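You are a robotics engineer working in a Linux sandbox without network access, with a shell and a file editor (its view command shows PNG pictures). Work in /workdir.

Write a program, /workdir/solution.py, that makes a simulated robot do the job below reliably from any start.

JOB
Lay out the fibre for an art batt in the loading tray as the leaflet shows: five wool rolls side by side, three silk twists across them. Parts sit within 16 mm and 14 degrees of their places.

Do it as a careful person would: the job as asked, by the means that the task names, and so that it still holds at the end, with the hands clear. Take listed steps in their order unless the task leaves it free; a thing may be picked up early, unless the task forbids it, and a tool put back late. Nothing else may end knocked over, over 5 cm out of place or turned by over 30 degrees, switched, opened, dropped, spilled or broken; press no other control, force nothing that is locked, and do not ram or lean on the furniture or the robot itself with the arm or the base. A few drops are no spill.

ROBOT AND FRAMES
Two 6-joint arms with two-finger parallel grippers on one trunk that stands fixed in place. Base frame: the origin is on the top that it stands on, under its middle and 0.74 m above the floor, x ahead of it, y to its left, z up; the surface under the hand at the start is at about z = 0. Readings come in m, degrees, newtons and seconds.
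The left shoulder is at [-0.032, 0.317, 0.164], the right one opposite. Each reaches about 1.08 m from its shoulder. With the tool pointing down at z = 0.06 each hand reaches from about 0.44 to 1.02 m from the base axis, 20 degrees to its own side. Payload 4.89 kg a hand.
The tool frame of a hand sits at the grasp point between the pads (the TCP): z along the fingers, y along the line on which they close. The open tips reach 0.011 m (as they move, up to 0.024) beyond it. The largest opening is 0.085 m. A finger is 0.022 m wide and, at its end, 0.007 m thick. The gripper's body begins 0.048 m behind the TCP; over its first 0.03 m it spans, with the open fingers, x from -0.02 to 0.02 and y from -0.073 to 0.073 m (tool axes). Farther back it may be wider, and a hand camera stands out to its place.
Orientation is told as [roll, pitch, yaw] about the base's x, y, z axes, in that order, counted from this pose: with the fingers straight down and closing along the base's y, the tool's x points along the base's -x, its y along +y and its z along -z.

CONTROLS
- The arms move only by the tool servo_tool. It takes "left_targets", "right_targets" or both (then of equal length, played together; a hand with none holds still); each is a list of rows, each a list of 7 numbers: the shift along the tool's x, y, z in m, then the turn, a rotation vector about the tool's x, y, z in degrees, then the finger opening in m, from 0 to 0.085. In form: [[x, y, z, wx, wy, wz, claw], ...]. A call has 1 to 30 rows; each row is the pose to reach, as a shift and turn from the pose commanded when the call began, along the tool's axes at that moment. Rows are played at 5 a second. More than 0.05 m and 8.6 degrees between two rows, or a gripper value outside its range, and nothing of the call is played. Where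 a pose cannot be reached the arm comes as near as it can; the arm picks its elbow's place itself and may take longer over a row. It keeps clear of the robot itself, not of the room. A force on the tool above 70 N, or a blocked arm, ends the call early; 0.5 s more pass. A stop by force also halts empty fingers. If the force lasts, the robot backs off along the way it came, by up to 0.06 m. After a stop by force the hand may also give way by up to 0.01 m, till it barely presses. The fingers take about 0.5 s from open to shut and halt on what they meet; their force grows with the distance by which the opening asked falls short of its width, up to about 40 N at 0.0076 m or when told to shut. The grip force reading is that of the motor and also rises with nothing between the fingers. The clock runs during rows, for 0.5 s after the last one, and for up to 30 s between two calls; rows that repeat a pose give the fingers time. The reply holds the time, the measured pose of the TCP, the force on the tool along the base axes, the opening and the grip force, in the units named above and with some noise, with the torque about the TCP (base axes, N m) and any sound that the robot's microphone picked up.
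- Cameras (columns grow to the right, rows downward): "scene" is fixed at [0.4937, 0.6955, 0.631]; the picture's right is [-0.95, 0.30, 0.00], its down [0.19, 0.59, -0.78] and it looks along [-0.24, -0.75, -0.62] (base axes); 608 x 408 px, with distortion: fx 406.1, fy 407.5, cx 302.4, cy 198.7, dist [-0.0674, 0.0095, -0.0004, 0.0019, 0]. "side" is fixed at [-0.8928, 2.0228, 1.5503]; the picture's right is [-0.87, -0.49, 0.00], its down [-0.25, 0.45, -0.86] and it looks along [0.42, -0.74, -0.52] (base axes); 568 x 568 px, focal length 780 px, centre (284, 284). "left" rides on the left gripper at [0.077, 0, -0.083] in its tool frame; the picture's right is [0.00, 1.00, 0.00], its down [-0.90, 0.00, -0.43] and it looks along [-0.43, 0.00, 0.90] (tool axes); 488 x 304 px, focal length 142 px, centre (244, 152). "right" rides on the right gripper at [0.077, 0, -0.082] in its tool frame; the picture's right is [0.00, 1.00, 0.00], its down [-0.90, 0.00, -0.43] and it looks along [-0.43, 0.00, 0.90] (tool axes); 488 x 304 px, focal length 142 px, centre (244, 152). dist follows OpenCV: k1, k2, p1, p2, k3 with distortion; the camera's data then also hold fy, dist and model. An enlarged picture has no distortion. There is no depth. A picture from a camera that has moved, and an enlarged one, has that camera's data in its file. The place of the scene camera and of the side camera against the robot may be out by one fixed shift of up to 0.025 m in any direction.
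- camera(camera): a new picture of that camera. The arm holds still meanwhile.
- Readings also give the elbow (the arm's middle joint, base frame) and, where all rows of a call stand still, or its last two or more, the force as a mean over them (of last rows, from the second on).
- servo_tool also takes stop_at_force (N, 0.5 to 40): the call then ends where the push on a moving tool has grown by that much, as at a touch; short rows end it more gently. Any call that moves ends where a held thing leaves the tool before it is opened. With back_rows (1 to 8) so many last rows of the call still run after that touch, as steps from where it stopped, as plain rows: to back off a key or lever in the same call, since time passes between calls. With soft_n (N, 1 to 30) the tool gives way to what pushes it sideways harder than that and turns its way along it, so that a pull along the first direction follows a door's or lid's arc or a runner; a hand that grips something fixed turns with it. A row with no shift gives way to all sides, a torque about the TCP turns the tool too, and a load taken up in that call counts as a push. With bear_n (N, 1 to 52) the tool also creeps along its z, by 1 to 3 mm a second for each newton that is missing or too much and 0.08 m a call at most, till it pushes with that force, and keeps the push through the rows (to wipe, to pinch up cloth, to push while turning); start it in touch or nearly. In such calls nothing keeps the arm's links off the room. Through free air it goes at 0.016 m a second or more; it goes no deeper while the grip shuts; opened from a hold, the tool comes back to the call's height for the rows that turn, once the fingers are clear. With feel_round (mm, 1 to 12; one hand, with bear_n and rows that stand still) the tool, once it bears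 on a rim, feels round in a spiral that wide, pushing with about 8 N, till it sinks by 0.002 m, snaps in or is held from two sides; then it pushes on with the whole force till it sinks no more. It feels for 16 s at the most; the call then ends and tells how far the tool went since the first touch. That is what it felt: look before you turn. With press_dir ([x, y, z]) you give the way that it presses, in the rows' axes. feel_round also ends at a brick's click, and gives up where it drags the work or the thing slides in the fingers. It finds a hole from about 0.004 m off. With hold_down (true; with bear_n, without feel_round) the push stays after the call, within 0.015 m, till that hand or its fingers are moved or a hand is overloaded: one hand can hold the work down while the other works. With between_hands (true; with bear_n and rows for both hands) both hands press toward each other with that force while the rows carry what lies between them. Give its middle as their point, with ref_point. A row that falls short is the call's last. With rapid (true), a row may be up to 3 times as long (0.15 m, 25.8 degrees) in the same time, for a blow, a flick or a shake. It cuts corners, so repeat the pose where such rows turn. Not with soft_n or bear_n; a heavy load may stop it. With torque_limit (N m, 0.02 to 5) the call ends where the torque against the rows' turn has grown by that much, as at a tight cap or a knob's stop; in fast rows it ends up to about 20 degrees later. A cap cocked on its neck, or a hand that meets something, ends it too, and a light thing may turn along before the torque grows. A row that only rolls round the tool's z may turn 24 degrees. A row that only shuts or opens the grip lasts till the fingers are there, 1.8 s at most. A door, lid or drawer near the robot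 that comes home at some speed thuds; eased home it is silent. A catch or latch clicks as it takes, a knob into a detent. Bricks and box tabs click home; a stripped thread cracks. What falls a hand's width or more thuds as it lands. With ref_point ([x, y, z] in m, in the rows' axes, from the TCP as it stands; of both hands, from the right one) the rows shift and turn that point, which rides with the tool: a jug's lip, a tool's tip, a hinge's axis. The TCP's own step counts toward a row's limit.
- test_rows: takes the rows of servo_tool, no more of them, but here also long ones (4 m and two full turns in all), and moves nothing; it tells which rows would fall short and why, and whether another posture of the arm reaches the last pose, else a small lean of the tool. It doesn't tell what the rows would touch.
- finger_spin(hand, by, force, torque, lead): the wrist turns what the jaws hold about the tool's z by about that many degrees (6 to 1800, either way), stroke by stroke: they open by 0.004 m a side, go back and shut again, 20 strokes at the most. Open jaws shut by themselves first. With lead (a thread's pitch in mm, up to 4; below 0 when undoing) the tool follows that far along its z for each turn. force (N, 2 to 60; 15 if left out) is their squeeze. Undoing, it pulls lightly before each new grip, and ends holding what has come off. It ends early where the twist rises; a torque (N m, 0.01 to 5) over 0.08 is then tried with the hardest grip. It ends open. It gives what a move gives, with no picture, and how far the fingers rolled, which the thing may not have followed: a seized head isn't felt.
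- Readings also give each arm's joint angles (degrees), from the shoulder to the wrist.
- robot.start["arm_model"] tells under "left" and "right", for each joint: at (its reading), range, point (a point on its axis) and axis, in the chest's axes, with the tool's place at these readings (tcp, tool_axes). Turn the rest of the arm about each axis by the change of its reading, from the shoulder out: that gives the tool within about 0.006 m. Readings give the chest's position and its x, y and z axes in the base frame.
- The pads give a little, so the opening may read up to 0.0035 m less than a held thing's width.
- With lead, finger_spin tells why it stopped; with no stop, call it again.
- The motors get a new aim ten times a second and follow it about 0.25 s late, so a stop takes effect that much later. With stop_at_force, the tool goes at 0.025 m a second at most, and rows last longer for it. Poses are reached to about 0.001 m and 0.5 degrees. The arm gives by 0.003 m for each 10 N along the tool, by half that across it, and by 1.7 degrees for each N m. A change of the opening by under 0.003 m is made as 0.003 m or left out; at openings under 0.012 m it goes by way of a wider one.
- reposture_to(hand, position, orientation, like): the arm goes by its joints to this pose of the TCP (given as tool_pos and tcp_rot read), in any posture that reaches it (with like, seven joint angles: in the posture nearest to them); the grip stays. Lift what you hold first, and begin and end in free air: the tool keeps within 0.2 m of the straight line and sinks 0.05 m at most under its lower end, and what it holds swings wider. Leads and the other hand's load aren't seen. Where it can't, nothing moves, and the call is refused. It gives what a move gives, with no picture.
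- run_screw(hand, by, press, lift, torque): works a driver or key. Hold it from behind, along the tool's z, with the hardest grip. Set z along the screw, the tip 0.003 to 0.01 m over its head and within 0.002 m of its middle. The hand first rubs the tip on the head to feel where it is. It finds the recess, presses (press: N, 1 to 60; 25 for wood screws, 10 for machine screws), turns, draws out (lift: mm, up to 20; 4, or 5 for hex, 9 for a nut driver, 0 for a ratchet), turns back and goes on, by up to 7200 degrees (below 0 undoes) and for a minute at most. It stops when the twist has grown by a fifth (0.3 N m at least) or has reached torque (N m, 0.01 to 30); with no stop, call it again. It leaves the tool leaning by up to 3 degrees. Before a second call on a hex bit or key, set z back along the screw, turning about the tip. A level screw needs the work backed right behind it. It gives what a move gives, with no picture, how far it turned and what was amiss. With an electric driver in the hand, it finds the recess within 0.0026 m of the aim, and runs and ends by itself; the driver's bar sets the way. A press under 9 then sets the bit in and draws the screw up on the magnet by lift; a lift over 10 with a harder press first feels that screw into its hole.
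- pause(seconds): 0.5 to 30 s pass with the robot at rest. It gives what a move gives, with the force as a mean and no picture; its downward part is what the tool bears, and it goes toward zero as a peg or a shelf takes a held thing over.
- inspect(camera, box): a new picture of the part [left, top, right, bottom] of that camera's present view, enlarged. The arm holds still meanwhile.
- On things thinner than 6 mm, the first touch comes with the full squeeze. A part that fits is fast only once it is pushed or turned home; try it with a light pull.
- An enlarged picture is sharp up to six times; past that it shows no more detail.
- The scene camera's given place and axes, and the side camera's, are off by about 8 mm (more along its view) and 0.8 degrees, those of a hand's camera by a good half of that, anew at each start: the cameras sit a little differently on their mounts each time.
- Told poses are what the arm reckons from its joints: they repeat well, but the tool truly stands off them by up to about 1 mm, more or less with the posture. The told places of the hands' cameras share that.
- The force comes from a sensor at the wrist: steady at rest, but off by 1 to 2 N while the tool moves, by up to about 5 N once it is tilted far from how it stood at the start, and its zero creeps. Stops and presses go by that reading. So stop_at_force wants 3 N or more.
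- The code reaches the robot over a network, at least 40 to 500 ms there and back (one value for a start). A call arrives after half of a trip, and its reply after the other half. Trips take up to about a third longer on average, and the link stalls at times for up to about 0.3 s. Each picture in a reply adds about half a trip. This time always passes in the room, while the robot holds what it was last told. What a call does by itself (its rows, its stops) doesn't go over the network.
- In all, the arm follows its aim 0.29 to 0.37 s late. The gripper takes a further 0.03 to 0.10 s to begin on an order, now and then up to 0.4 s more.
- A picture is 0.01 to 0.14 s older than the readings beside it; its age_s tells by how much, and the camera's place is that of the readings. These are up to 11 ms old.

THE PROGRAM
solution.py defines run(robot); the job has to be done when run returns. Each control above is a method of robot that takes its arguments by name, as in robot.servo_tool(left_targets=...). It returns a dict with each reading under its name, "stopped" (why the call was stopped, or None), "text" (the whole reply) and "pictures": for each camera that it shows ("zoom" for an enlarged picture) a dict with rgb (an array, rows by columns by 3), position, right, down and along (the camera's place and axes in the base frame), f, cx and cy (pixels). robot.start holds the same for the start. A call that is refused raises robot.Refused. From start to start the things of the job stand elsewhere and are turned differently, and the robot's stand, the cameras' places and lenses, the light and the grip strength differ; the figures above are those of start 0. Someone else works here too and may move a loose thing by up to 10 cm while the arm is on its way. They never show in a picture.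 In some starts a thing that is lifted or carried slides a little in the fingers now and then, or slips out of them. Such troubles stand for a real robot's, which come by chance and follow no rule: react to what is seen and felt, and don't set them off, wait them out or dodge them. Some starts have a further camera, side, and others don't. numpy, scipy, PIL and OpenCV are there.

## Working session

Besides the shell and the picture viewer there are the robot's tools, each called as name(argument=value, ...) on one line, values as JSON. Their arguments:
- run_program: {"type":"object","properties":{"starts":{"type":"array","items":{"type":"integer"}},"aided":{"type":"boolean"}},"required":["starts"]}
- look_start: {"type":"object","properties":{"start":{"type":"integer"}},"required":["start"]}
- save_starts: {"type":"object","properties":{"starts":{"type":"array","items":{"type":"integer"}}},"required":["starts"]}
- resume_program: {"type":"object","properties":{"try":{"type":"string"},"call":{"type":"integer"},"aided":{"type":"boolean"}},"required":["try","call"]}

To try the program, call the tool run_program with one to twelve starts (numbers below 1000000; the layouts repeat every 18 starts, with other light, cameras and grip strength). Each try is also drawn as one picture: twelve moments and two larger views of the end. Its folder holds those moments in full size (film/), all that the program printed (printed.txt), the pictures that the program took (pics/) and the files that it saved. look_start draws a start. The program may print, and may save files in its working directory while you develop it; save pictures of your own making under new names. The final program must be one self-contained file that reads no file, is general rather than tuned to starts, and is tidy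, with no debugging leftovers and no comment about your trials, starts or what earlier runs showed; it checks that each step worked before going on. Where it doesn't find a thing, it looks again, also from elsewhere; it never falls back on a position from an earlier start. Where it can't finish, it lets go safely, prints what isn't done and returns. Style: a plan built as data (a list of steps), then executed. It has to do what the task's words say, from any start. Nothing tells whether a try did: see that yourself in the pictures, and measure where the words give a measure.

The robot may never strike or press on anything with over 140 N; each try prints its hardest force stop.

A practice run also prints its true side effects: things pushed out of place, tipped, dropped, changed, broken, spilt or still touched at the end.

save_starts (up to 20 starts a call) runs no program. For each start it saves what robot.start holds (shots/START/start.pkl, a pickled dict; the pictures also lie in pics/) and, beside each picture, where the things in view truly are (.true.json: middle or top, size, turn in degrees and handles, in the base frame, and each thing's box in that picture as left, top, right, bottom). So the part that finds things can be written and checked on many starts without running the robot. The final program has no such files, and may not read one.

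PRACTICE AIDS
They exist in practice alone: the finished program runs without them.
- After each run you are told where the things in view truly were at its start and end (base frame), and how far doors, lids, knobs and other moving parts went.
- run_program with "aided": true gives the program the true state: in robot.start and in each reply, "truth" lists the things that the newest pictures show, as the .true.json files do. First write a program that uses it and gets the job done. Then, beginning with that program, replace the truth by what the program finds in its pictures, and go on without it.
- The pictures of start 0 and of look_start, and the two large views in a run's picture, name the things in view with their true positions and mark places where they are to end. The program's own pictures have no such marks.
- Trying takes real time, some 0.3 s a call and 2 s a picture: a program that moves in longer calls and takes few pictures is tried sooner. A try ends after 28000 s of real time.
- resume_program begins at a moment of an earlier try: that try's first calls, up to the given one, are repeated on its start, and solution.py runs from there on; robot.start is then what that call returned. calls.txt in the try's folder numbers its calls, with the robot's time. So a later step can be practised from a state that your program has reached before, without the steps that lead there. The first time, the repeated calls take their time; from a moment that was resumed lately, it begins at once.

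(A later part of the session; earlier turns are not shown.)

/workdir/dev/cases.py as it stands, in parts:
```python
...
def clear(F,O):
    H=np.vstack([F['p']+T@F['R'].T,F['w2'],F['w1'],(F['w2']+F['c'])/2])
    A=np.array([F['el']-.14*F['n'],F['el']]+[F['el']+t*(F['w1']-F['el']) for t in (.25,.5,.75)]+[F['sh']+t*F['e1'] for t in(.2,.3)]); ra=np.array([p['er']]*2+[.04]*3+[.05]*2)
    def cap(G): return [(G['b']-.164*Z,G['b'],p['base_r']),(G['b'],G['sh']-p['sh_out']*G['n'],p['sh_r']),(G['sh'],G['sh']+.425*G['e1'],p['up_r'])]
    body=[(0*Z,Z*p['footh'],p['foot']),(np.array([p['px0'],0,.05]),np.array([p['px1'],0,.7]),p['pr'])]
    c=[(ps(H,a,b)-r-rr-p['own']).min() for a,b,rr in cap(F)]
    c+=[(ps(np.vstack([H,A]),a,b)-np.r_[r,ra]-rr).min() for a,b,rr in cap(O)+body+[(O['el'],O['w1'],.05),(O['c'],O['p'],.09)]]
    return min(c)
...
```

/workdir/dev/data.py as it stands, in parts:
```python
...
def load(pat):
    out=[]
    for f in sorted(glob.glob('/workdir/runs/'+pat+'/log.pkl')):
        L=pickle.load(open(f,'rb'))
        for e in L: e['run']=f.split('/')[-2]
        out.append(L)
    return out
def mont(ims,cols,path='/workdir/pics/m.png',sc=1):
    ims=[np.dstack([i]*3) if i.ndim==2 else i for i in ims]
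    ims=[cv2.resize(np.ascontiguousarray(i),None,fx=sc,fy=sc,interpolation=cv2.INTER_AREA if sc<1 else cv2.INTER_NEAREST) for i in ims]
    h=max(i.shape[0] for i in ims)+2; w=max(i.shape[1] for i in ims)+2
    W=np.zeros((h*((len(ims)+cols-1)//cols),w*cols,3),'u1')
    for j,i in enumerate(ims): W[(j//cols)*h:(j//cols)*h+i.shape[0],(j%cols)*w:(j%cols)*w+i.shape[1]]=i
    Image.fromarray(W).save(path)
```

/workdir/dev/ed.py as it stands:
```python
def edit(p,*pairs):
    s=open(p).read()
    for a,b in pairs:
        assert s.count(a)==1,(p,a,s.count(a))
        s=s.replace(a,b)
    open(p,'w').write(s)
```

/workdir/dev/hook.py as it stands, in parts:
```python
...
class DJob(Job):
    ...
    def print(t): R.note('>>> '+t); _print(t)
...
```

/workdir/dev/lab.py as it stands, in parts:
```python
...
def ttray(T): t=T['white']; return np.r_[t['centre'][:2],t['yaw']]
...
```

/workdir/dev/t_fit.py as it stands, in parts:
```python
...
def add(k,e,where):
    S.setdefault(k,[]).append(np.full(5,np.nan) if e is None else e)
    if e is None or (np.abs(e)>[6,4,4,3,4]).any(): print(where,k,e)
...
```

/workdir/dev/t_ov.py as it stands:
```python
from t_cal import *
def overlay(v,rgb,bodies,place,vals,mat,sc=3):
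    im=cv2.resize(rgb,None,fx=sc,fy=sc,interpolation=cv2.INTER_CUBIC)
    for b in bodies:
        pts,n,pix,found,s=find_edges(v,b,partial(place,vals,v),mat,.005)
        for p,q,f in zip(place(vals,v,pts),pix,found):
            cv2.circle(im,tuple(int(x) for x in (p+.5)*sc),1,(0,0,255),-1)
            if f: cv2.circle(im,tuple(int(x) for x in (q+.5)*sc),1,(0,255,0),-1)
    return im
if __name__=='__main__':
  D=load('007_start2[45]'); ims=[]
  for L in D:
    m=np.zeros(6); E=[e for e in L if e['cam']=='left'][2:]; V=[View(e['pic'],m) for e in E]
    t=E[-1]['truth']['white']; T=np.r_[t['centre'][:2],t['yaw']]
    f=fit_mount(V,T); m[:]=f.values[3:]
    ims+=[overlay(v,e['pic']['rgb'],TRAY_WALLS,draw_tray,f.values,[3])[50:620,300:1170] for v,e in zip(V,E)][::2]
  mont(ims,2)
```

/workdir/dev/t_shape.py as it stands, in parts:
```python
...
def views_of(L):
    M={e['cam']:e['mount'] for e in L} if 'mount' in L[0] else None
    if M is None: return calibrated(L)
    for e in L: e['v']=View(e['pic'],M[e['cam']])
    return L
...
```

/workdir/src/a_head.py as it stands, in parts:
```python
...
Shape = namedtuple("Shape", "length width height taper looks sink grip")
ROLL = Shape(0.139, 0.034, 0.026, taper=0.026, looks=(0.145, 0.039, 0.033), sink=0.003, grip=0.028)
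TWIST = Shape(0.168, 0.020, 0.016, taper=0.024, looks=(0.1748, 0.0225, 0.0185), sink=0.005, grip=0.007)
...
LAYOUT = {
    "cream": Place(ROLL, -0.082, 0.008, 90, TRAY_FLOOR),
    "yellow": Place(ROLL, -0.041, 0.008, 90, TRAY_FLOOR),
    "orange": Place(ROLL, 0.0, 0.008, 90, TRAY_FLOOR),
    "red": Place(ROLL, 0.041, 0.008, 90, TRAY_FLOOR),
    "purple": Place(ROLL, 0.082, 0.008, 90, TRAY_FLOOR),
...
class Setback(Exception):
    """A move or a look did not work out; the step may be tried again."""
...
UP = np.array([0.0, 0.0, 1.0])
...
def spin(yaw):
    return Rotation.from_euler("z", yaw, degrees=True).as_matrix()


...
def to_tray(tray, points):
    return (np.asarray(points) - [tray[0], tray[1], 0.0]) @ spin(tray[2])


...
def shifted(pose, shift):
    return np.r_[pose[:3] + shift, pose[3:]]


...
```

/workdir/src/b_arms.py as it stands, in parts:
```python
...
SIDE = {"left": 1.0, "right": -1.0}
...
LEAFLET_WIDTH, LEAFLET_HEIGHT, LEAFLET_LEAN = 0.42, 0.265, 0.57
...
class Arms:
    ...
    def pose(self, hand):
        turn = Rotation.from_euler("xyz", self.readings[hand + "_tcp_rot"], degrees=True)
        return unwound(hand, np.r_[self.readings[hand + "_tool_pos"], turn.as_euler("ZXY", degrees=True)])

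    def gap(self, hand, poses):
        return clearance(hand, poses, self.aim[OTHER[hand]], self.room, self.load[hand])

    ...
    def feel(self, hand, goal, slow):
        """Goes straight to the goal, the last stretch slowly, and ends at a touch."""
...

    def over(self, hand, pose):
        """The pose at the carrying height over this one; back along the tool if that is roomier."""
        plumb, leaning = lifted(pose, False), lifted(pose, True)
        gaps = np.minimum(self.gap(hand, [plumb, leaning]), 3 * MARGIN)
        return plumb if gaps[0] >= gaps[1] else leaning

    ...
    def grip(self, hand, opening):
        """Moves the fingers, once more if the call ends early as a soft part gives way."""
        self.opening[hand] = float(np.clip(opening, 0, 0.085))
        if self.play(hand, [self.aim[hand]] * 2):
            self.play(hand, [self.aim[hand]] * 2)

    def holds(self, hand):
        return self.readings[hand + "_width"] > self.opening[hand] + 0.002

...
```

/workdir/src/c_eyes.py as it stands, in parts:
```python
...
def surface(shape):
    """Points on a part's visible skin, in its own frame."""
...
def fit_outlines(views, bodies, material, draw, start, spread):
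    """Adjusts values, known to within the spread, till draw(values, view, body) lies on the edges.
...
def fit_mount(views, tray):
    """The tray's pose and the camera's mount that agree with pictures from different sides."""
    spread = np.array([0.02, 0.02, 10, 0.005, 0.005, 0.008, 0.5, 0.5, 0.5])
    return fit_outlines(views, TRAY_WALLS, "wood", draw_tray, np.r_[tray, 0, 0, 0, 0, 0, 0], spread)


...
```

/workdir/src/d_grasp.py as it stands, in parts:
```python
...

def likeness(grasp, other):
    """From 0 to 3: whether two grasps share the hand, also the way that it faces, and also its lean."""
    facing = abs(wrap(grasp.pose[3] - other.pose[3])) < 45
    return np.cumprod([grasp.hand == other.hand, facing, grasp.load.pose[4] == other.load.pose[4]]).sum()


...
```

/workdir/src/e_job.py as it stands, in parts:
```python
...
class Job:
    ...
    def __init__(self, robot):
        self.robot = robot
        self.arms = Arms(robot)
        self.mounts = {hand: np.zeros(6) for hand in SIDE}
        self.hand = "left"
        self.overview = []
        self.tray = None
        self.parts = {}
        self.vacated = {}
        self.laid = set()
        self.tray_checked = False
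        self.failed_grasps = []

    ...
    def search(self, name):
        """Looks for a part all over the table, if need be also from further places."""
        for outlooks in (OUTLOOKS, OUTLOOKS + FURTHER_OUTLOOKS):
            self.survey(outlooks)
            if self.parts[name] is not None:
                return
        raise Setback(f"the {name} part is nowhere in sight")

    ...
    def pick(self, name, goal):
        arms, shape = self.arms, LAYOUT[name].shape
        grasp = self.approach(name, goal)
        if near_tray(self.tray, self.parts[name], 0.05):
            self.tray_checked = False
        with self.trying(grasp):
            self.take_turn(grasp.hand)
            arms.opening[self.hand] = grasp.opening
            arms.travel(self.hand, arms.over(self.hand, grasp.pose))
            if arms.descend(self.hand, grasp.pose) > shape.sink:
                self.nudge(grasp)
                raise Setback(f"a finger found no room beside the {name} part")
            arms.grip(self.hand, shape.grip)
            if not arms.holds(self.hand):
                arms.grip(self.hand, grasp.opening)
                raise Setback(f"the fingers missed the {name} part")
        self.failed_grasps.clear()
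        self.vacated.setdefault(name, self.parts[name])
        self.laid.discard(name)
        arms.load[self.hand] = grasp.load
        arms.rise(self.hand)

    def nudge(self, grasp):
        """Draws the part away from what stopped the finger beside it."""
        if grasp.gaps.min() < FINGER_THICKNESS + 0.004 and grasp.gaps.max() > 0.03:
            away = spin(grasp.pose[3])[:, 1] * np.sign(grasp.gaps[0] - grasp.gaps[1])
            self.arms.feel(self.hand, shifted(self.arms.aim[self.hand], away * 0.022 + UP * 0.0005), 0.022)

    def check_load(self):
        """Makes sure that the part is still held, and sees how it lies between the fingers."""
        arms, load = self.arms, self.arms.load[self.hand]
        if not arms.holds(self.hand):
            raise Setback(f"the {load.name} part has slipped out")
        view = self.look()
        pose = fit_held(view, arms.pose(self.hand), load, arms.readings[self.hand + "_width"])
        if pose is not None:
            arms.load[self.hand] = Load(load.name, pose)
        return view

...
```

View /workdir/start0/pics/000_scene.png

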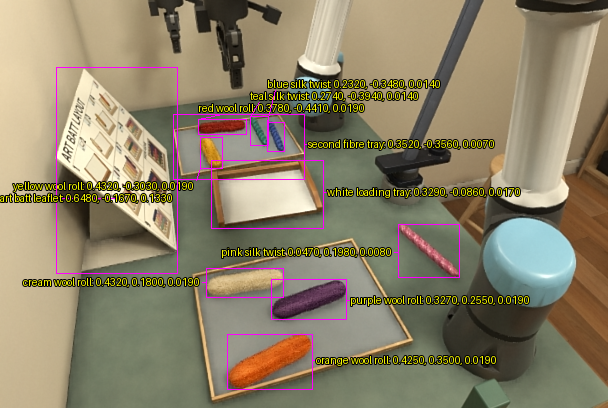

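View /workdir/runs/014_start54/film.png

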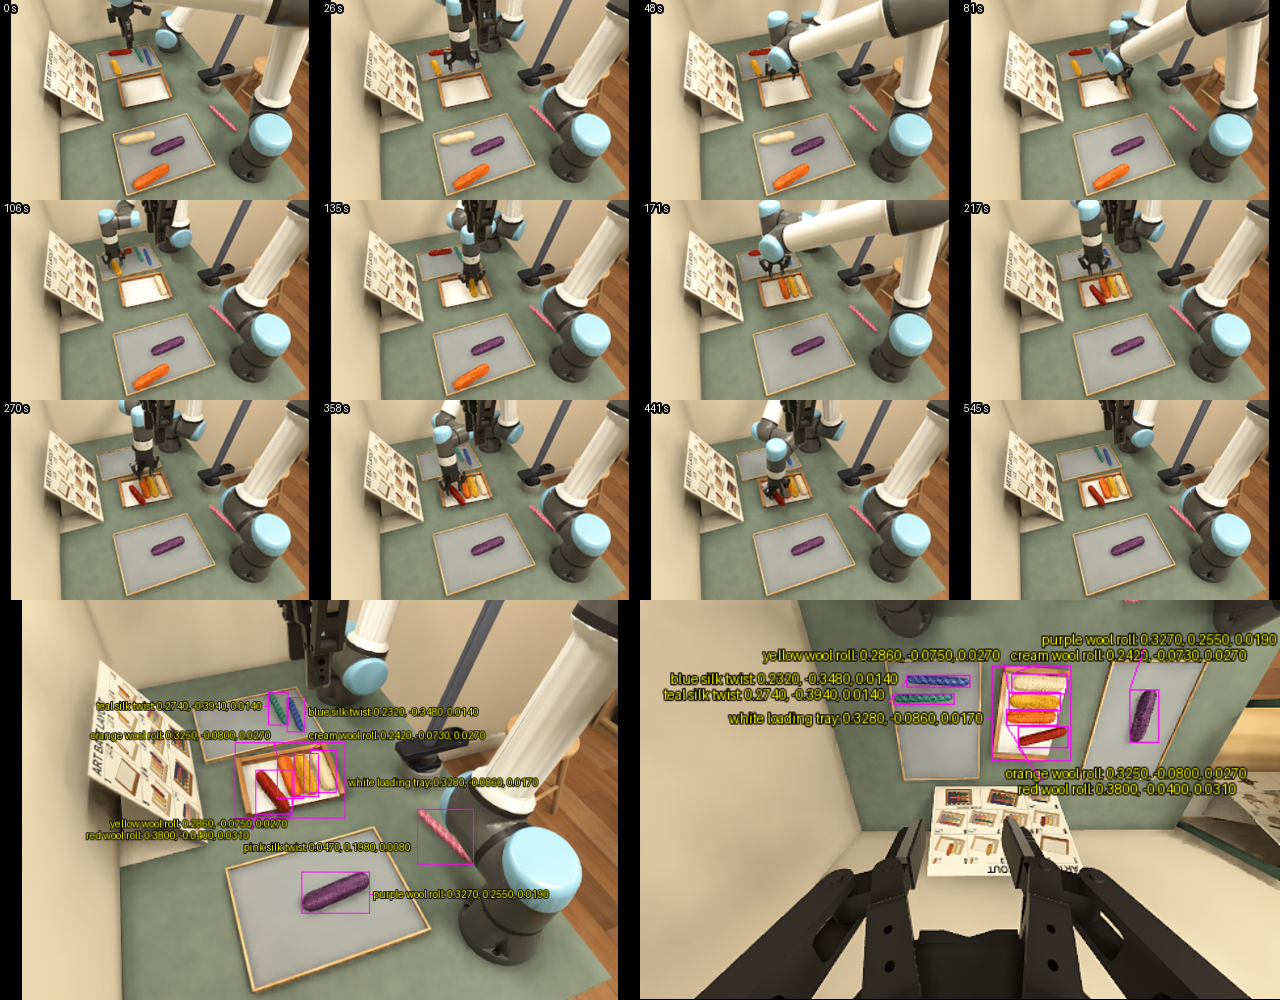

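```bash
cd /workdir/dev && cat t_cal.py | head -30; cat t_fit.py; sed -n 205,222p ../runs/014_start54/calls.txt | cut -c1-150; cat > t_tilt.py <<'E'
from lab import *
import collections
for f in sorted(glob.glob('/workdir/runs/*/log.pkl')):
    try: L=pickle.load(open(f,'rb'))
    except Exception as e: continue
    S=collections.defaultdict(set)
    for e in L:
        for k,t in (e.get('truth') or {}).items():
            if k in LAYOUT and t.get('tilt',0)>20: S[k].add(t['tilt'])
    if S: print(f[14:27],{k:sorted(v) for k,v in S.items()})
E
python t_tilt.py
```

```text
import sys,time
from data import *
exec(open('/workdir/src/a_head.py').read()+open('/workdir/src/b_arms.py').read()+open('/workdir/src/c_eyes.py').read())
np.set_printoptions(precision=1,suppress=True,linewidth=200)
PAL=np.array([[60,110,60],[130,130,150],[255,255,255],[150,80,20],[220,170,90],[0,0,0],[140,220,255],[255,240,150],[255,210,0],[255,110,0],[200,0,0],[130,0,160],[0,190,170],[255,120,200],[0,50,255]],'u1')
if __name__=='__main__':
  D=load('007_*'); ims=[]
  for L in D:
    for h in('left','right'):
        m=np.zeros(6); E=[e for e in L if e['cam']==h]; t0=time.time()
        V=[View(e['pic'],m) for e in E]; t1=time.time()
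        t=E[-1]['truth']['white']; T=np.r_[t['centre'][:2],t['yaw']]
        er=lambda x: None if x is None else np.r_[(x[:2]-T[:2])*1e3,wrap(x[2]-T[2])]
        tr=spot_tray(V[:2],(0.0,0.7,-.5,.5)); t2=time.time()
        f=fit_mount(V[2:],tr if tr is not None else T); m[:]=f.values[3:]
        print(E[0]['run'][-2:],h[0],er(tr),er(f.values),m*[1e3,1e3,1e3,1,1,1],round(f.share,2),*[er(fit_tray([v],T)) for v in V[2:]],'%.1f %.1f %.1f'%(t1-t0,t2-t1,time.time()-t2))
        if h=='left' and len(ims)<12 and int(E[0]['run'][-2:])%2: ims+=[PAL[v.codes] for v in (V[0],V[1],V[-1])]
  mont(ims,3)
from lab import *
from t_shape import views_of
exec(open('/workdir/src/d_grasp.py').read())
def err(p,t): return np.r_[(p[:3]-t['centre'])@spin(t['yaw'])*1e3,wrap(p[3]-t['yaw'],180),abs(p[4])-t['tilt'] if t['tilt']<30 else 0]
room=Room(.7,-.7,.7,.6,0); S={}; SH=[]; MS=[]; PS={}
def add(k,e,where):
    S.setdefault(k,[]).append(np.full(5,np.nan) if e is None else e)
    if e is None or (np.abs(e)>[6,4,4,3,4]).any(): print(where,k,e)
for L in [L for p in sys.argv[1:] for L in load(p)]:
    views_of(L); i=0; L=L[:120]; n0=None
    for h in SIDE:
        E=[e for e in L if e['cam']==h and e['tag'].startswith('cal')][-3:]
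        if E:
            f=fit_mount([e['v'] for e in E],ttray(E[-1]['truth'])); E[0]['v'].mount[:]=f.values[3:]; MS.append(f.share)
    while i<len(L)-1:
        e=L[i]; T=L[i+1]['truth']; where=(e['run'][-4:],i)
        if e['tag']=='check_load':
            ld=Load(*e['load']); r=e['read']; h=e['cam']; n=ld.name
            if L[i-1]['tag']!='check_load': n0=ld
            tool=np.r_[r[h+'_tool_pos'],Rotation.from_euler("xyz",r[h+"_tcp_rot"],degrees=True).as_euler("ZXY",degrees=True)]
            p=fit_held(e['v'],tool,n0,r[h+'_width'])
            tr=ttray(e['truth'])
            if near_tray(tr,tool,.03):
                f=fit_outlines([e['v']],TRAY_WALLS,'wood',draw_tray,tr,np.array([.02,.02,10])); x=f.values; add('puttray',np.r_[((x-tr)[:2]@spin(tr[2])[:2,:2])*1e3,0,wrap(x[2]-tr[2]),0],where); SH.append(f.share)
            add('held '+('roll' if LAYOUT[n].shape is ROLL else 'twist'),None if p is None else err(np.r_[tool[:3]+tool_axes(tool)@p[:3],tool[3],p[4]-tool[5]],e['truth'][n]),where)
        if e['tag'] in('approach','check_tray') and L[i+1]['tag']==e['tag']:
            V=[e['v'],L[i+1]['v']]; i+=1; h=e['cam']; tcp=np.array(L[i]['read'][h+'_tool_pos']); tr=ttray(T)
            if e['tag']=='approach': names=[min([n for n in LAYOUT if n in T],key=lambda n:np.linalg.norm(T[n]['centre']-tcp))]
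            else:
                names=[n for n in LAYOUT if np.abs(to_tray(tr,T[n]['centre'])).max()<.11]
                try: x=fit_tray(V,tr,room); add('tray',np.r_[((x-tr)[:2]@spin(tr[2])[:2,:2])*1e3,0,wrap(x[2]-tr[2]),0],where)
                except Setback as ex: add('tray',None,where)
            for n in names:
                t=T[n]; r=spot_part(V,n,around(t['centre'],.2),t['centre'][2]+.002,room)
                f=None if r is None else fit_part(V,n,([place_of(n,tr)] if e['tag']!='approach' else [])+[r],tr)
                if f is not None:
                    g=fit_outlines(V,[surface(LAYOUT[n].shape)],n,draw_part,np.r_[f,0],np.array([.02,.02,1e-5,10,1e-3,.06])); PS.setdefault((e['tag'][:3],n),[]).append((g.share,g.values[5]))
                add(e['tag'][:3]+' '+('roll' if LAYOUT[n].shape is ROLL else 'twist'),None if f is None else err(f,t),where+(n,))
        i+=1
for k,v in sorted(S.items()):
    v=np.array(v); print(k,len(v),'none',np.isnan(v[:,0]).sum(),'mean',np.nanmean(v,0),'sd',np.nanstd(v,0),'max',np.nanmax(abs(v),0))
print('put share',np.percentile(SH,[0,5,25,50])*100)
print('mount share',np.percentile(MS,[0,5,25,50])*100)
for k,v in sorted(PS.items()): v=np.array(v)*100; print(k,len(v),np.percentile(v[:,0],[0,5,25,50]),'stout',np.percentile(v[:,1],[5,50,95]))
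205 209.5 s camera
206 209.7 s test_rows
207 210.8 s servo_tool
208 210.8 s camera
209 211.7 s test_rows
210 216.8 s servo_tool
211 216.9 s test_rows
212 218.0 s servo_tool
213 218.1 s camera
214 218.2 s test_rows
215 219.3 s servo_tool
216 219.3 s camera
217 219.8 s test_rows
218 224.9 s servo_tool
219 225.0 s camera
220 225.1 s test_rows
221 226.2 s servo_tool
222 226.3 s camera
009_start39/l {'teal': [157, 160, 161, 164, 165, 167, 171, 179, 180]}
014_start42/l {'red': [38]}
014_start54/l {'red': [90]}
014_start55/l {'orange': [30, 32], 'blue': [90]}
```

```bash
cd /workdir/dev && cat t_shape.py | head -20; cat > t_edge.py <<'E'
from lab import *
from t_shape import views_of
R={}
for L in [L for p in sys.argv[1:] for L in load(p)]:
    views_of(L); i=0; L=L[:120]
    for h in SIDE:
        E=[e for e in L if e['cam']==h and e['tag'].startswith('cal')][-3:]
        if E: E[0]['v'].mount[:]=fit_mount([e['v'] for e in E],ttray(E[-1]['truth'])).values[3:]
    while i<len(L)-1:
        e=L[i]; T=L[i+1]['truth']
        if e['tag'] in('approach','check_tray') and L[i+1]['tag']==e['tag']:
            V=[e['v'],L[i+1]['v']]; i+=1; h=e['cam']; tcp=np.array(L[i]['read'][h+'_tool_pos']); tr=ttray(T)
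            if e['tag']=='approach': names=[min([n for n in LAYOUT if n in T],key=lambda n:np.linalg.norm(T[n]['centre']-tcp))]
            else: names=[n for n in LAYOUT if np.abs(to_tray(tr,T[n]['centre'])).max()<.11]
            for n in names:
                t=T[n]; sh=LAYOUT[n].shape; edge=80<t['tilt']<100
                if t['tilt']>5 and not edge: continue
                z=t['centre'][2]-edge*(sh.width-sh.height)/2
                g=fit_outlines(V,[surface(sh)],n,draw_part,np.r_[t['centre'][:2],z,t['yaw'],0,0],np.array([.02,.02,1e-5,10,1e-3,.06]))
                f=fit_outlines(V,[surface(sh)],n,draw_part,np.r_[t['centre'][:2],z,t['yaw'],0,0],np.array([.02,.02,.02,10,10,.06]))
                R.setdefault((e['tag'][:3],'roll' if sh is ROLL else 'twist',edge),[]).append((g.values[5]*100,f.values[5]*100,(f.values[2]-z)*1e3,g.share*100))
        i+=1
for k,v in sorted(R.items()):
    v=np.array(v); print(k,len(v),*[np.percentile(v[:,j],[0,1,50,99,100]) for j in range(4)])
E
time python t_edge.py '014_*' '013_start4[4-9]'; grep -n blue ../runs/014_start55/notes.txt | cut -c1-160
```

```text
from t_ov import *
from lab import *
from scipy.optimize import least_squares
def views_of(L):
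    M={e['cam']:e['mount'] for e in L} if 'mount' in L[0] else None
    if M is None: return calibrated(L)
    for e in L: e['v']=View(e['pic'],M[e['cam']])
    return L
def tp(t): return tpose(t)
def shapefit(items,sh):
    x=np.array([*sh.looks,sh.taper,0.])
    def body(x): return surface(Shape(0,0,0,x[3],x[:3],0,0))+[0,0,x[4]]
    for it in range(4):
        S=[]
        for v,n,p in items:
            pts,nr,pix,f,s=find_edges(v,body(x),partial(draw_part,p,v),n,.008)
            if f.sum()>55: S.append((v,p,nr[f],pix[f]))
        def res(x):
            b=body(x); return np.concatenate([((draw_part(p,v,b)@nr.T).max(0)-(pix*nr).sum(1)) for v,p,nr,pix in S])
        r=least_squares(res,x,loss='soft_l1',diff_step=1e-3,x_scale=1e-3); x=r.x
('app', 'roll', False) 68 [-4.8 -4.8  0.4  3.8  4.5] [-4.2 -3.5  0.9  3.9  4.3] [-4.4 -3.9 -1.3  1.   1.3] [ 71.7  81.4  97.3 100.  100. ]
('app', 'roll', True) 10 [-17.9 -17.8 -15.4 -13.  -13. ] [-21.3 -21.2 -19.1 -17.7 -17.7] [4.9 4.9 6.2 8.2 8.3] [63.7 64.8 89.4 92.4 92.5]
('app', 'twist', False) 40 [-2.9 -2.5  3.1 11.1 11.1] [-2.5 -1.4  4.4 11.2 11.3] [-4.7 -4.4 -1.8  0.8  0.9] [ 73.3  78.5  97.5 100.  100. ]
('app', 'twist', True) 1 [-17.1 -17.1 -17.1 -17.1 -17.1] [-19. -19. -19. -19. -19.] [2.9 2.9 2.9 2.9 2.9] [96.2 96.2 96.2 96.2 96.2]
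('che', 'roll', False) 444 [-9.  -6.6  0.1  5.8  7.5] [-11.   -9.3   0.1   7.2   7.8] [-4.1 -3.9  0.3  5.1  6.9] [ 70.   79.7  97.7 100.  100. ]
('che', 'roll', True) 11 [-17.3 -17.2 -15.1 -11.4 -11.4] [-19.3 -19.2 -16.7 -13.9 -13.9] [3.8 3.8 5.3 6.  6. ] [87.2 87.3 93.8 95.9 96.1]
('che', 'twist', False) 94 [-7.2 -6.5 -3.3 -0.   1. ] [-6.  -5.6 -1.8  1.3  2.3] [-4.8 -4.6 -1.5  1.2  1.3] [ 92.5  93.7  98.8 100.  100. ]
('che', 'twist', True) 4 [-15.9 -15.7  -8.6  -8.   -8. ] [-18.6 -18.4  -9.9  -9.1  -9.1] [1.4 1.4 1.9 3.8 3.9] [ 98.8  98.8  98.8 100.  100. ]
65:[334 p70 t404] grasp blue right at [ 0.175 -0.347  0.008] c16.8 yaw91 roll0 pitch40 off23 gaps[49  3] err(-2.2 0.0 -0.0|-0.6 sl0.0/0)
68:[342 p70 t416] >>> lay: a finger found no room beside the blue part
69:[349 p72 t421] grasp blue right at [ 0.168 -0.348  0.008] c10.1 yaw94 roll0 pitch30 off39 gaps[49 49] err(-2.6 -0.5 -0.0|1.0 sl-0.0/0)
72:[355 p72 t429] >>> lay: a finger found no room beside the blue part
73:[362 p74 t434] grasp blue right at [ 0.168 -0.348  0.008] c17.9 yaw94 roll0 pitch40 off34 gaps[49 12] err(-3.1 -0.4 -0.0|0.8 sl0.0/0)
75:[371 p75 t447]   held blue w0.0120 [34.5 -1.4 56.3 -1.7 39.3]  err(-1.7 -0.5 1.0|-1.1 sl-0.8/1)
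76:[374 p76 t451]   held blue w0.0120 [34.6 -0.6 57.3 -1.7 40.2]  err(-2.7 1.2 -0.4|-1.2 sl0.8/1)
77:[374 p76 t451] FAULT miss blue [1.65313696e-02 6.93013346e-03 0.00000000e+00 1.23368431e+01
82:[404 p82 t489] grasp blue right at [ 0.319 -0.092  0.048] c3.8 yaw-20 roll0 pitch-0 off-45 gaps[13 49] err(1.7 0.6 -2.0|0.6 sl-0.0/90)
84:[413 p83 t500]   held blue w0.0103 [-48.7  -0.8  19.8   0.1  -0.9]  err(-1.6 1.4 -3.4|-0.1 sl-1.3/90)
85:[416 p84 t501]   held blue w0.0103 [-48.7  -1.1  19.9  -0.   -1. ]  err(-2.0 0.9 -3.2|-0.1 sl0.0/90)
real	1m1.416s
user	0m57.458s
sys	0m3.393s
```

```bash
cd /workdir && cat > dev/e1.py <<'E'
from ed import edit
edit('/workdir/src/a_head.py',("sink=0.003, grip=0.028","sink=0.003, grip=0.021"))
edit('/workdir/src/e_job.py',
("""                raise Setback(f"the fingers missed the {name} part")
        self.failed_grasps.clear()
""","""                raise Setback(f"the fingers missed the {name} part")
        on_edge = shape is ROLL and arms.width(self.hand) < (shape.width + shape.height) / 2
        if on_edge and grasp.gaps.max() > 0.03 and name not in self.tipped:
            self.tip_over(name, grasp)
            raise Setback(f"the {name} part lay on its narrow side")
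        self.failed_grasps.clear()
"""),
("""            away = spin(grasp.pose[3])[:, 1] * np.sign(grasp.gaps[0] - grasp.gaps[1])
            self.arms.feel(self.hand, shifted(self.arms.aim[self.hand], away * 0.022 + UP * 0.0005), 0.022)
""","""            self.arms.slide(self.hand, freer_side(grasp) * 0.022 + UP * 0.0005)

    def tip_over(self, name, grasp):
        \"\"\"Lets go of a roll that stands on its narrow side, and draws its top over.\"\"\"
        self.tipped.add(name)
        self.arms.grip(self.hand, grasp.opening)
        self.arms.slide(self.hand, UP * 0.008)
        self.arms.slide(self.hand, freer_side(grasp) * (grasp.opening / 2 + 0.012) + UP * 0.016)
"""),
("""        self.laid = set()
""","""        self.laid = set()
        self.tipped = set()
"""),
("""arms.readings[self.hand + "_width"])""","arms.width(self.hand))"))
edit('/workdir/src/b_arms.py',
("""    def gap(self, hand, poses):
""","""    def width(self, hand):
        return self.readings[hand + "_width"]

    def gap(self, hand, poses):
"""),
("""self.readings[hand + "_width"] > self""","self.width(hand) > self"),
("""    def over(self, hand, pose):
""","""    def slide(self, hand, shift):
        self.feel(hand, shifted(self.aim[hand], shift), np.inf)

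    def over(self, hand, pose):
"""))
edit('/workdir/src/d_grasp.py',
("""def likeness(grasp, other):
""","""def freer_side(grasp):
    return spin(grasp.pose[3])[:, 1] * np.copysign(1, grasp.gaps[0] - grasp.gaps[1])


def likeness(grasp, other):
"""))
E
cd dev && python e1.py && cd .. && cat src/*.py dev/hook.py > solution.py && python -c "import solution"
```

```text
(no output)
```

resume_program(try="014_start54", call=216, aided=true)

```text
start 54: the program ran to its end; ended at 490 s after 235 calls; force stops 0; side effects: none; picture: runs/015_start54/film.png
truly, at the start (base frame, m): white loading tray middle [0.329, -0.086, 0.017], turned -4.0 degrees; cream wool roll middle [0.432, 0.18, 0.019], turned -6.0 degrees; yellow wool roll middle [0.432, -0.303, 0.019], turned 96.0 degrees; orange wool roll middle [0.425, 0.35, 0.019], turned 13.0 degrees; red wool roll middle [0.378, -0.441, 0.019], turned -7.0 degrees; purple wool roll middle [0.327, 0.255, 0.019], turned 6.0 degrees; teal silk twist middle [0.274, -0.394, 0.014], turned -89.0 degrees; pink silk twist middle [0.047, 0.198, 0.008], turned 103.0 degrees; blue silk twist middle [0.232, -0.348, 0.014], turned -93.0 degrees; second fibre tray middle [0.352, -0.356, 0.007], turned -89.0 degrees; art batt leaflet middle [0.648, -0.167, 0.133], turned -90.0 degrees; first fibre tray middle [0.357, 0.255, 0.007], turned -90.0 degrees
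truly, at the end (base frame, m): white loading tray middle [0.328, -0.086, 0.017], turned -4.0 degrees; cream wool roll middle [0.242, -0.073, 0.027], turned 87.0 degrees; yellow wool roll middle [0.286, -0.075, 0.027], turned 86.0 degrees; orange wool roll middle [0.322, -0.08, 0.027], turned 88.0 degrees; red wool roll middle [0.364, -0.081, 0.027], turned 86.0 degrees; purple wool roll middle [0.411, -0.084, 0.027], turned 87.0 degrees; teal silk twist middle [0.328, -0.119, 0.048], turned 177.0 degrees; pink silk twist middle [0.329, -0.079, 0.048], turned -3.0 degrees; blue silk twist middle [0.326, -0.038, 0.048], turned -3.0 degrees
lay: the red part lay on its narrow side
All eight parts lie in their places.
```

```bash
cd /workdir && cut -c1-170 runs/015_start54/notes.txt | head -24; grep -h "held .*w0.0" runs/013_*/notes.txt | grep -E "teal|pink|blue" | sed 's/.* w\(0\.[0-9]*\).*/\1/' | sort | uniq -c
```

```text
[42 p12 t277]   check cr(-5 -1 -0|0) ye(-2 1 0|0) or(-3 -2 0|2) re!(3 39 0|16)
[50 p14 t286] grasp red right at [ 0.373 -0.043  0.027] c1.7 yaw103 roll0 pitch-0 off-30 gaps[19 36] err(-1.3 0.7 -4.0|0.1 sl0.0/90)
[56 p14 t294]   descend short -0.1
[62 p14 t304] >>> lay: the red part lay on its narrow side
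[69 p16 t308]   check cr(-5 -1 0|0) ye(-3 0 0|-0) or(-3 -3 -0|2) re!(28 48 0|17)
[75 p18 t315] grasp red right at [ 0.399 -0.032  0.027] c0.2 yaw-76 roll0 pitch-0 off0 gaps[17 38] err(2.6 0.0 0.0|0.6 sl-0.0/180)
[81 p18 t323]   descend short 0.1
[84 p19 t326]   held red w0.0338 [-0.7  0.  19.6  0.3  3.9]  err(2.7 -0.2 -0.1|0.5 sl3.8/179)
[87 p20 t327]   held red w0.0338 [-1.9 -0.1 19.7  0.2  2.2]  err(1.3 0.3 0.5|0.7 sl-1.8/176)
[91 p20 t333] stop stopped in row 13 (right hand): the force on the tool changed by as much as was asked; the commanded pose now lies on the row's li
[91 p20 t333]   descend short 4.9
[99 p22 t338]   check cr(-5 -0 -0|0) ye(-3 1 0|-1) or(-7 -1 0|2) re(0 0 -0|0)
[107 p24 t347] grasp purple left at [0.327 0.256 0.019] c-1.2 yaw6 roll0 pitch0 off0 gaps[43 43] err(-0.3 0.7 -0.0|0.4 sl-0.0/0)
[113 p24 t354]   descend short -0.3
[116 p25 t357]   held purple w0.0338 [-0.5  0.1 19.9  0.1  2. ]  err(-0.3 0.2 0.2|0.5 sl1.9/1)
[119 p26 t360]   held purple w0.0338 [-0.5  1.  20.   0.1  2.1]  err(0.4 0.5 -0.5|0.6 sl0.1/2)
[123 p26 t366] stop stopped in row 11 (left hand): the force on the tool changed by as much as was asked; the commanded pose now lies on the row's lin
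[123 p26 t366]   descend short 7.5
[131 p28 t371]   check cr(-5 -1 0|-0) ye(-3 -0 0|0) or(-6 -2 0|1) re(-6 -0 -0|0) pu(0 0 0|0)
[137 p30 t376] grasp teal left at [ 0.273 -0.396  0.014] c2.8 yaw92 roll0 pitch10 off0 gaps[22 49] err(2.0 -1.0 -0.0|1.2 sl0.0/0)
[143 p30 t384]   descend short -0.1
[146 p31 t387]   held teal w0.0133 [-0.6  1.2 20.9 -0.6 11.9]  err(1.7 -1.1 0.1|0.2 sl2.0/0)
[149 p32 t391]   held teal w0.0133 [-0.1  0.4 21.2 -0.6 11.6]  err(2.4 -0.8 0.1|-0.0 sl-0.2/2)
[153 p32 t396] stop stopped in row 13 (left hand): the force on the tool changed by as much as was asked; the commanded pose now lies on the row's lin
      6 0.0115
      8 0.0117
     17 0.0120
      5 0.0124
     20 0.0125
      6 0.0127
```

```bash
cd /workdir/dev && cat > t_leaf.py <<'E'
from lab import *
import re
best={}
for f in sorted(glob.glob('/workdir/runs/0[01][0-9]_start*/log.pkl')):
    st=int(re.search(r'start(\d+)',f).group(1))
    try: L=pickle.load(open(f,'rb'))
    except Exception: continue
    for e in L:
        T=e.get('truth') or {}
        if 'art' not in T or e.get('load'): continue
        t=T['art']; p=e['pic']; c=np.array(t['centre']); yaw=t['yaw']+90
        u,v=np.meshgrid(np.linspace(.22,-.22,330),np.linspace(.27,0,232))
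        P=np.stack([-0.0965+LEAFLET_LEAN*v,u,v],2)@spin(yaw).T+[c[0],c[1],0]
        A=np.array([p[k] for k in('right','down','along')]).T; Q=(P-p['position'])@A
        if Q[...,2].min()<.03: continue
        px=np.float32(Q[...,:2]/Q[...,2:]*p['f']+[p['cx'],p['cy']]-.5)
        im=cv2.remap(p['rgb'],px[...,0],px[...,1],cv2.INTER_CUBIC)
        ok=(im.mean(2)>60).mean(); area=cv2.contourArea(px[[0,0,-1,-1],[0,-1,-1,0]])
        s=ok**8*area
        if s>best.get(st%18,(0,))[0]: best[st%18]=(s,im,st)
print({k:(int(v[0]),v[2]) for k,v in sorted(best.items())})
mont([best[k][1] for k in sorted(best)],5)
E
python t_leaf.py
```

```text
{0: (1872, 54), 1: (191, 37), 2: (188, 20), 3: (358, 39), 4: (173, 22), 5: (237, 23), 6: (684, 24), 7: (318, 43), 8: (356, 44), 9: (272, 45), 10: (284, 28), 11: (276, 47), 12: (53, 48), 13: (234, 49), 14: (413, 50), 15: (269, 51), 16: (166, 52), 17: (265, 53)}
```

View /workdir/pics/m.png

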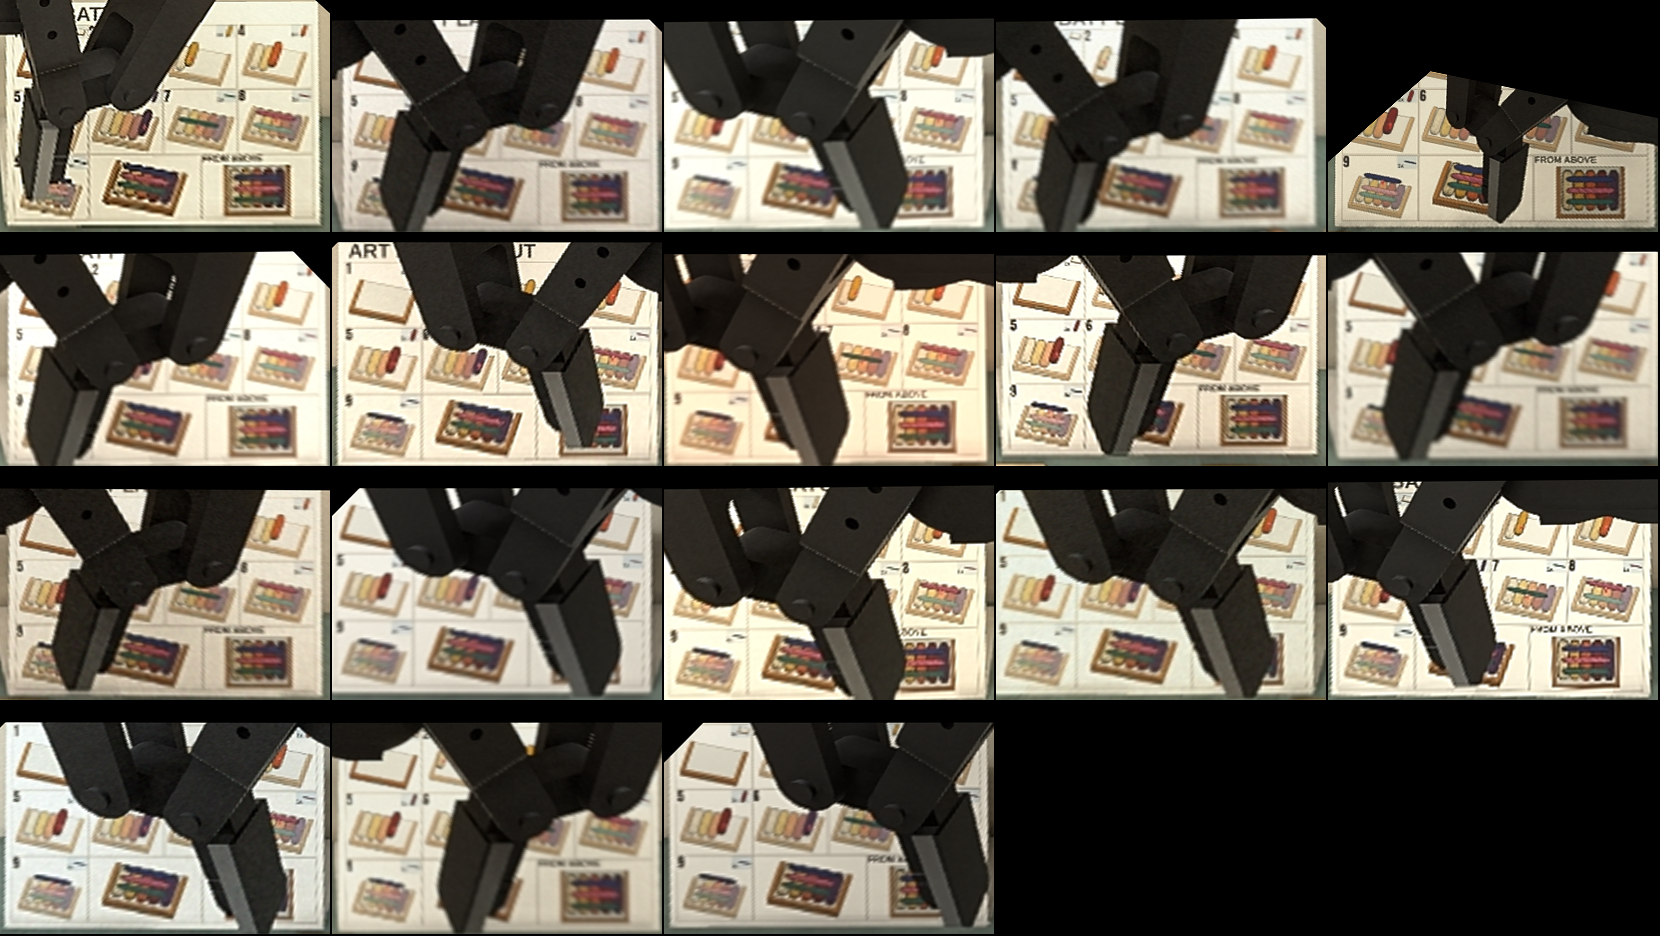

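```bash
cd /workdir && cat src/*.py dev/hook.py dev/faults.py > solution.py && python -c "import solution"
```

```text
(no output)
```

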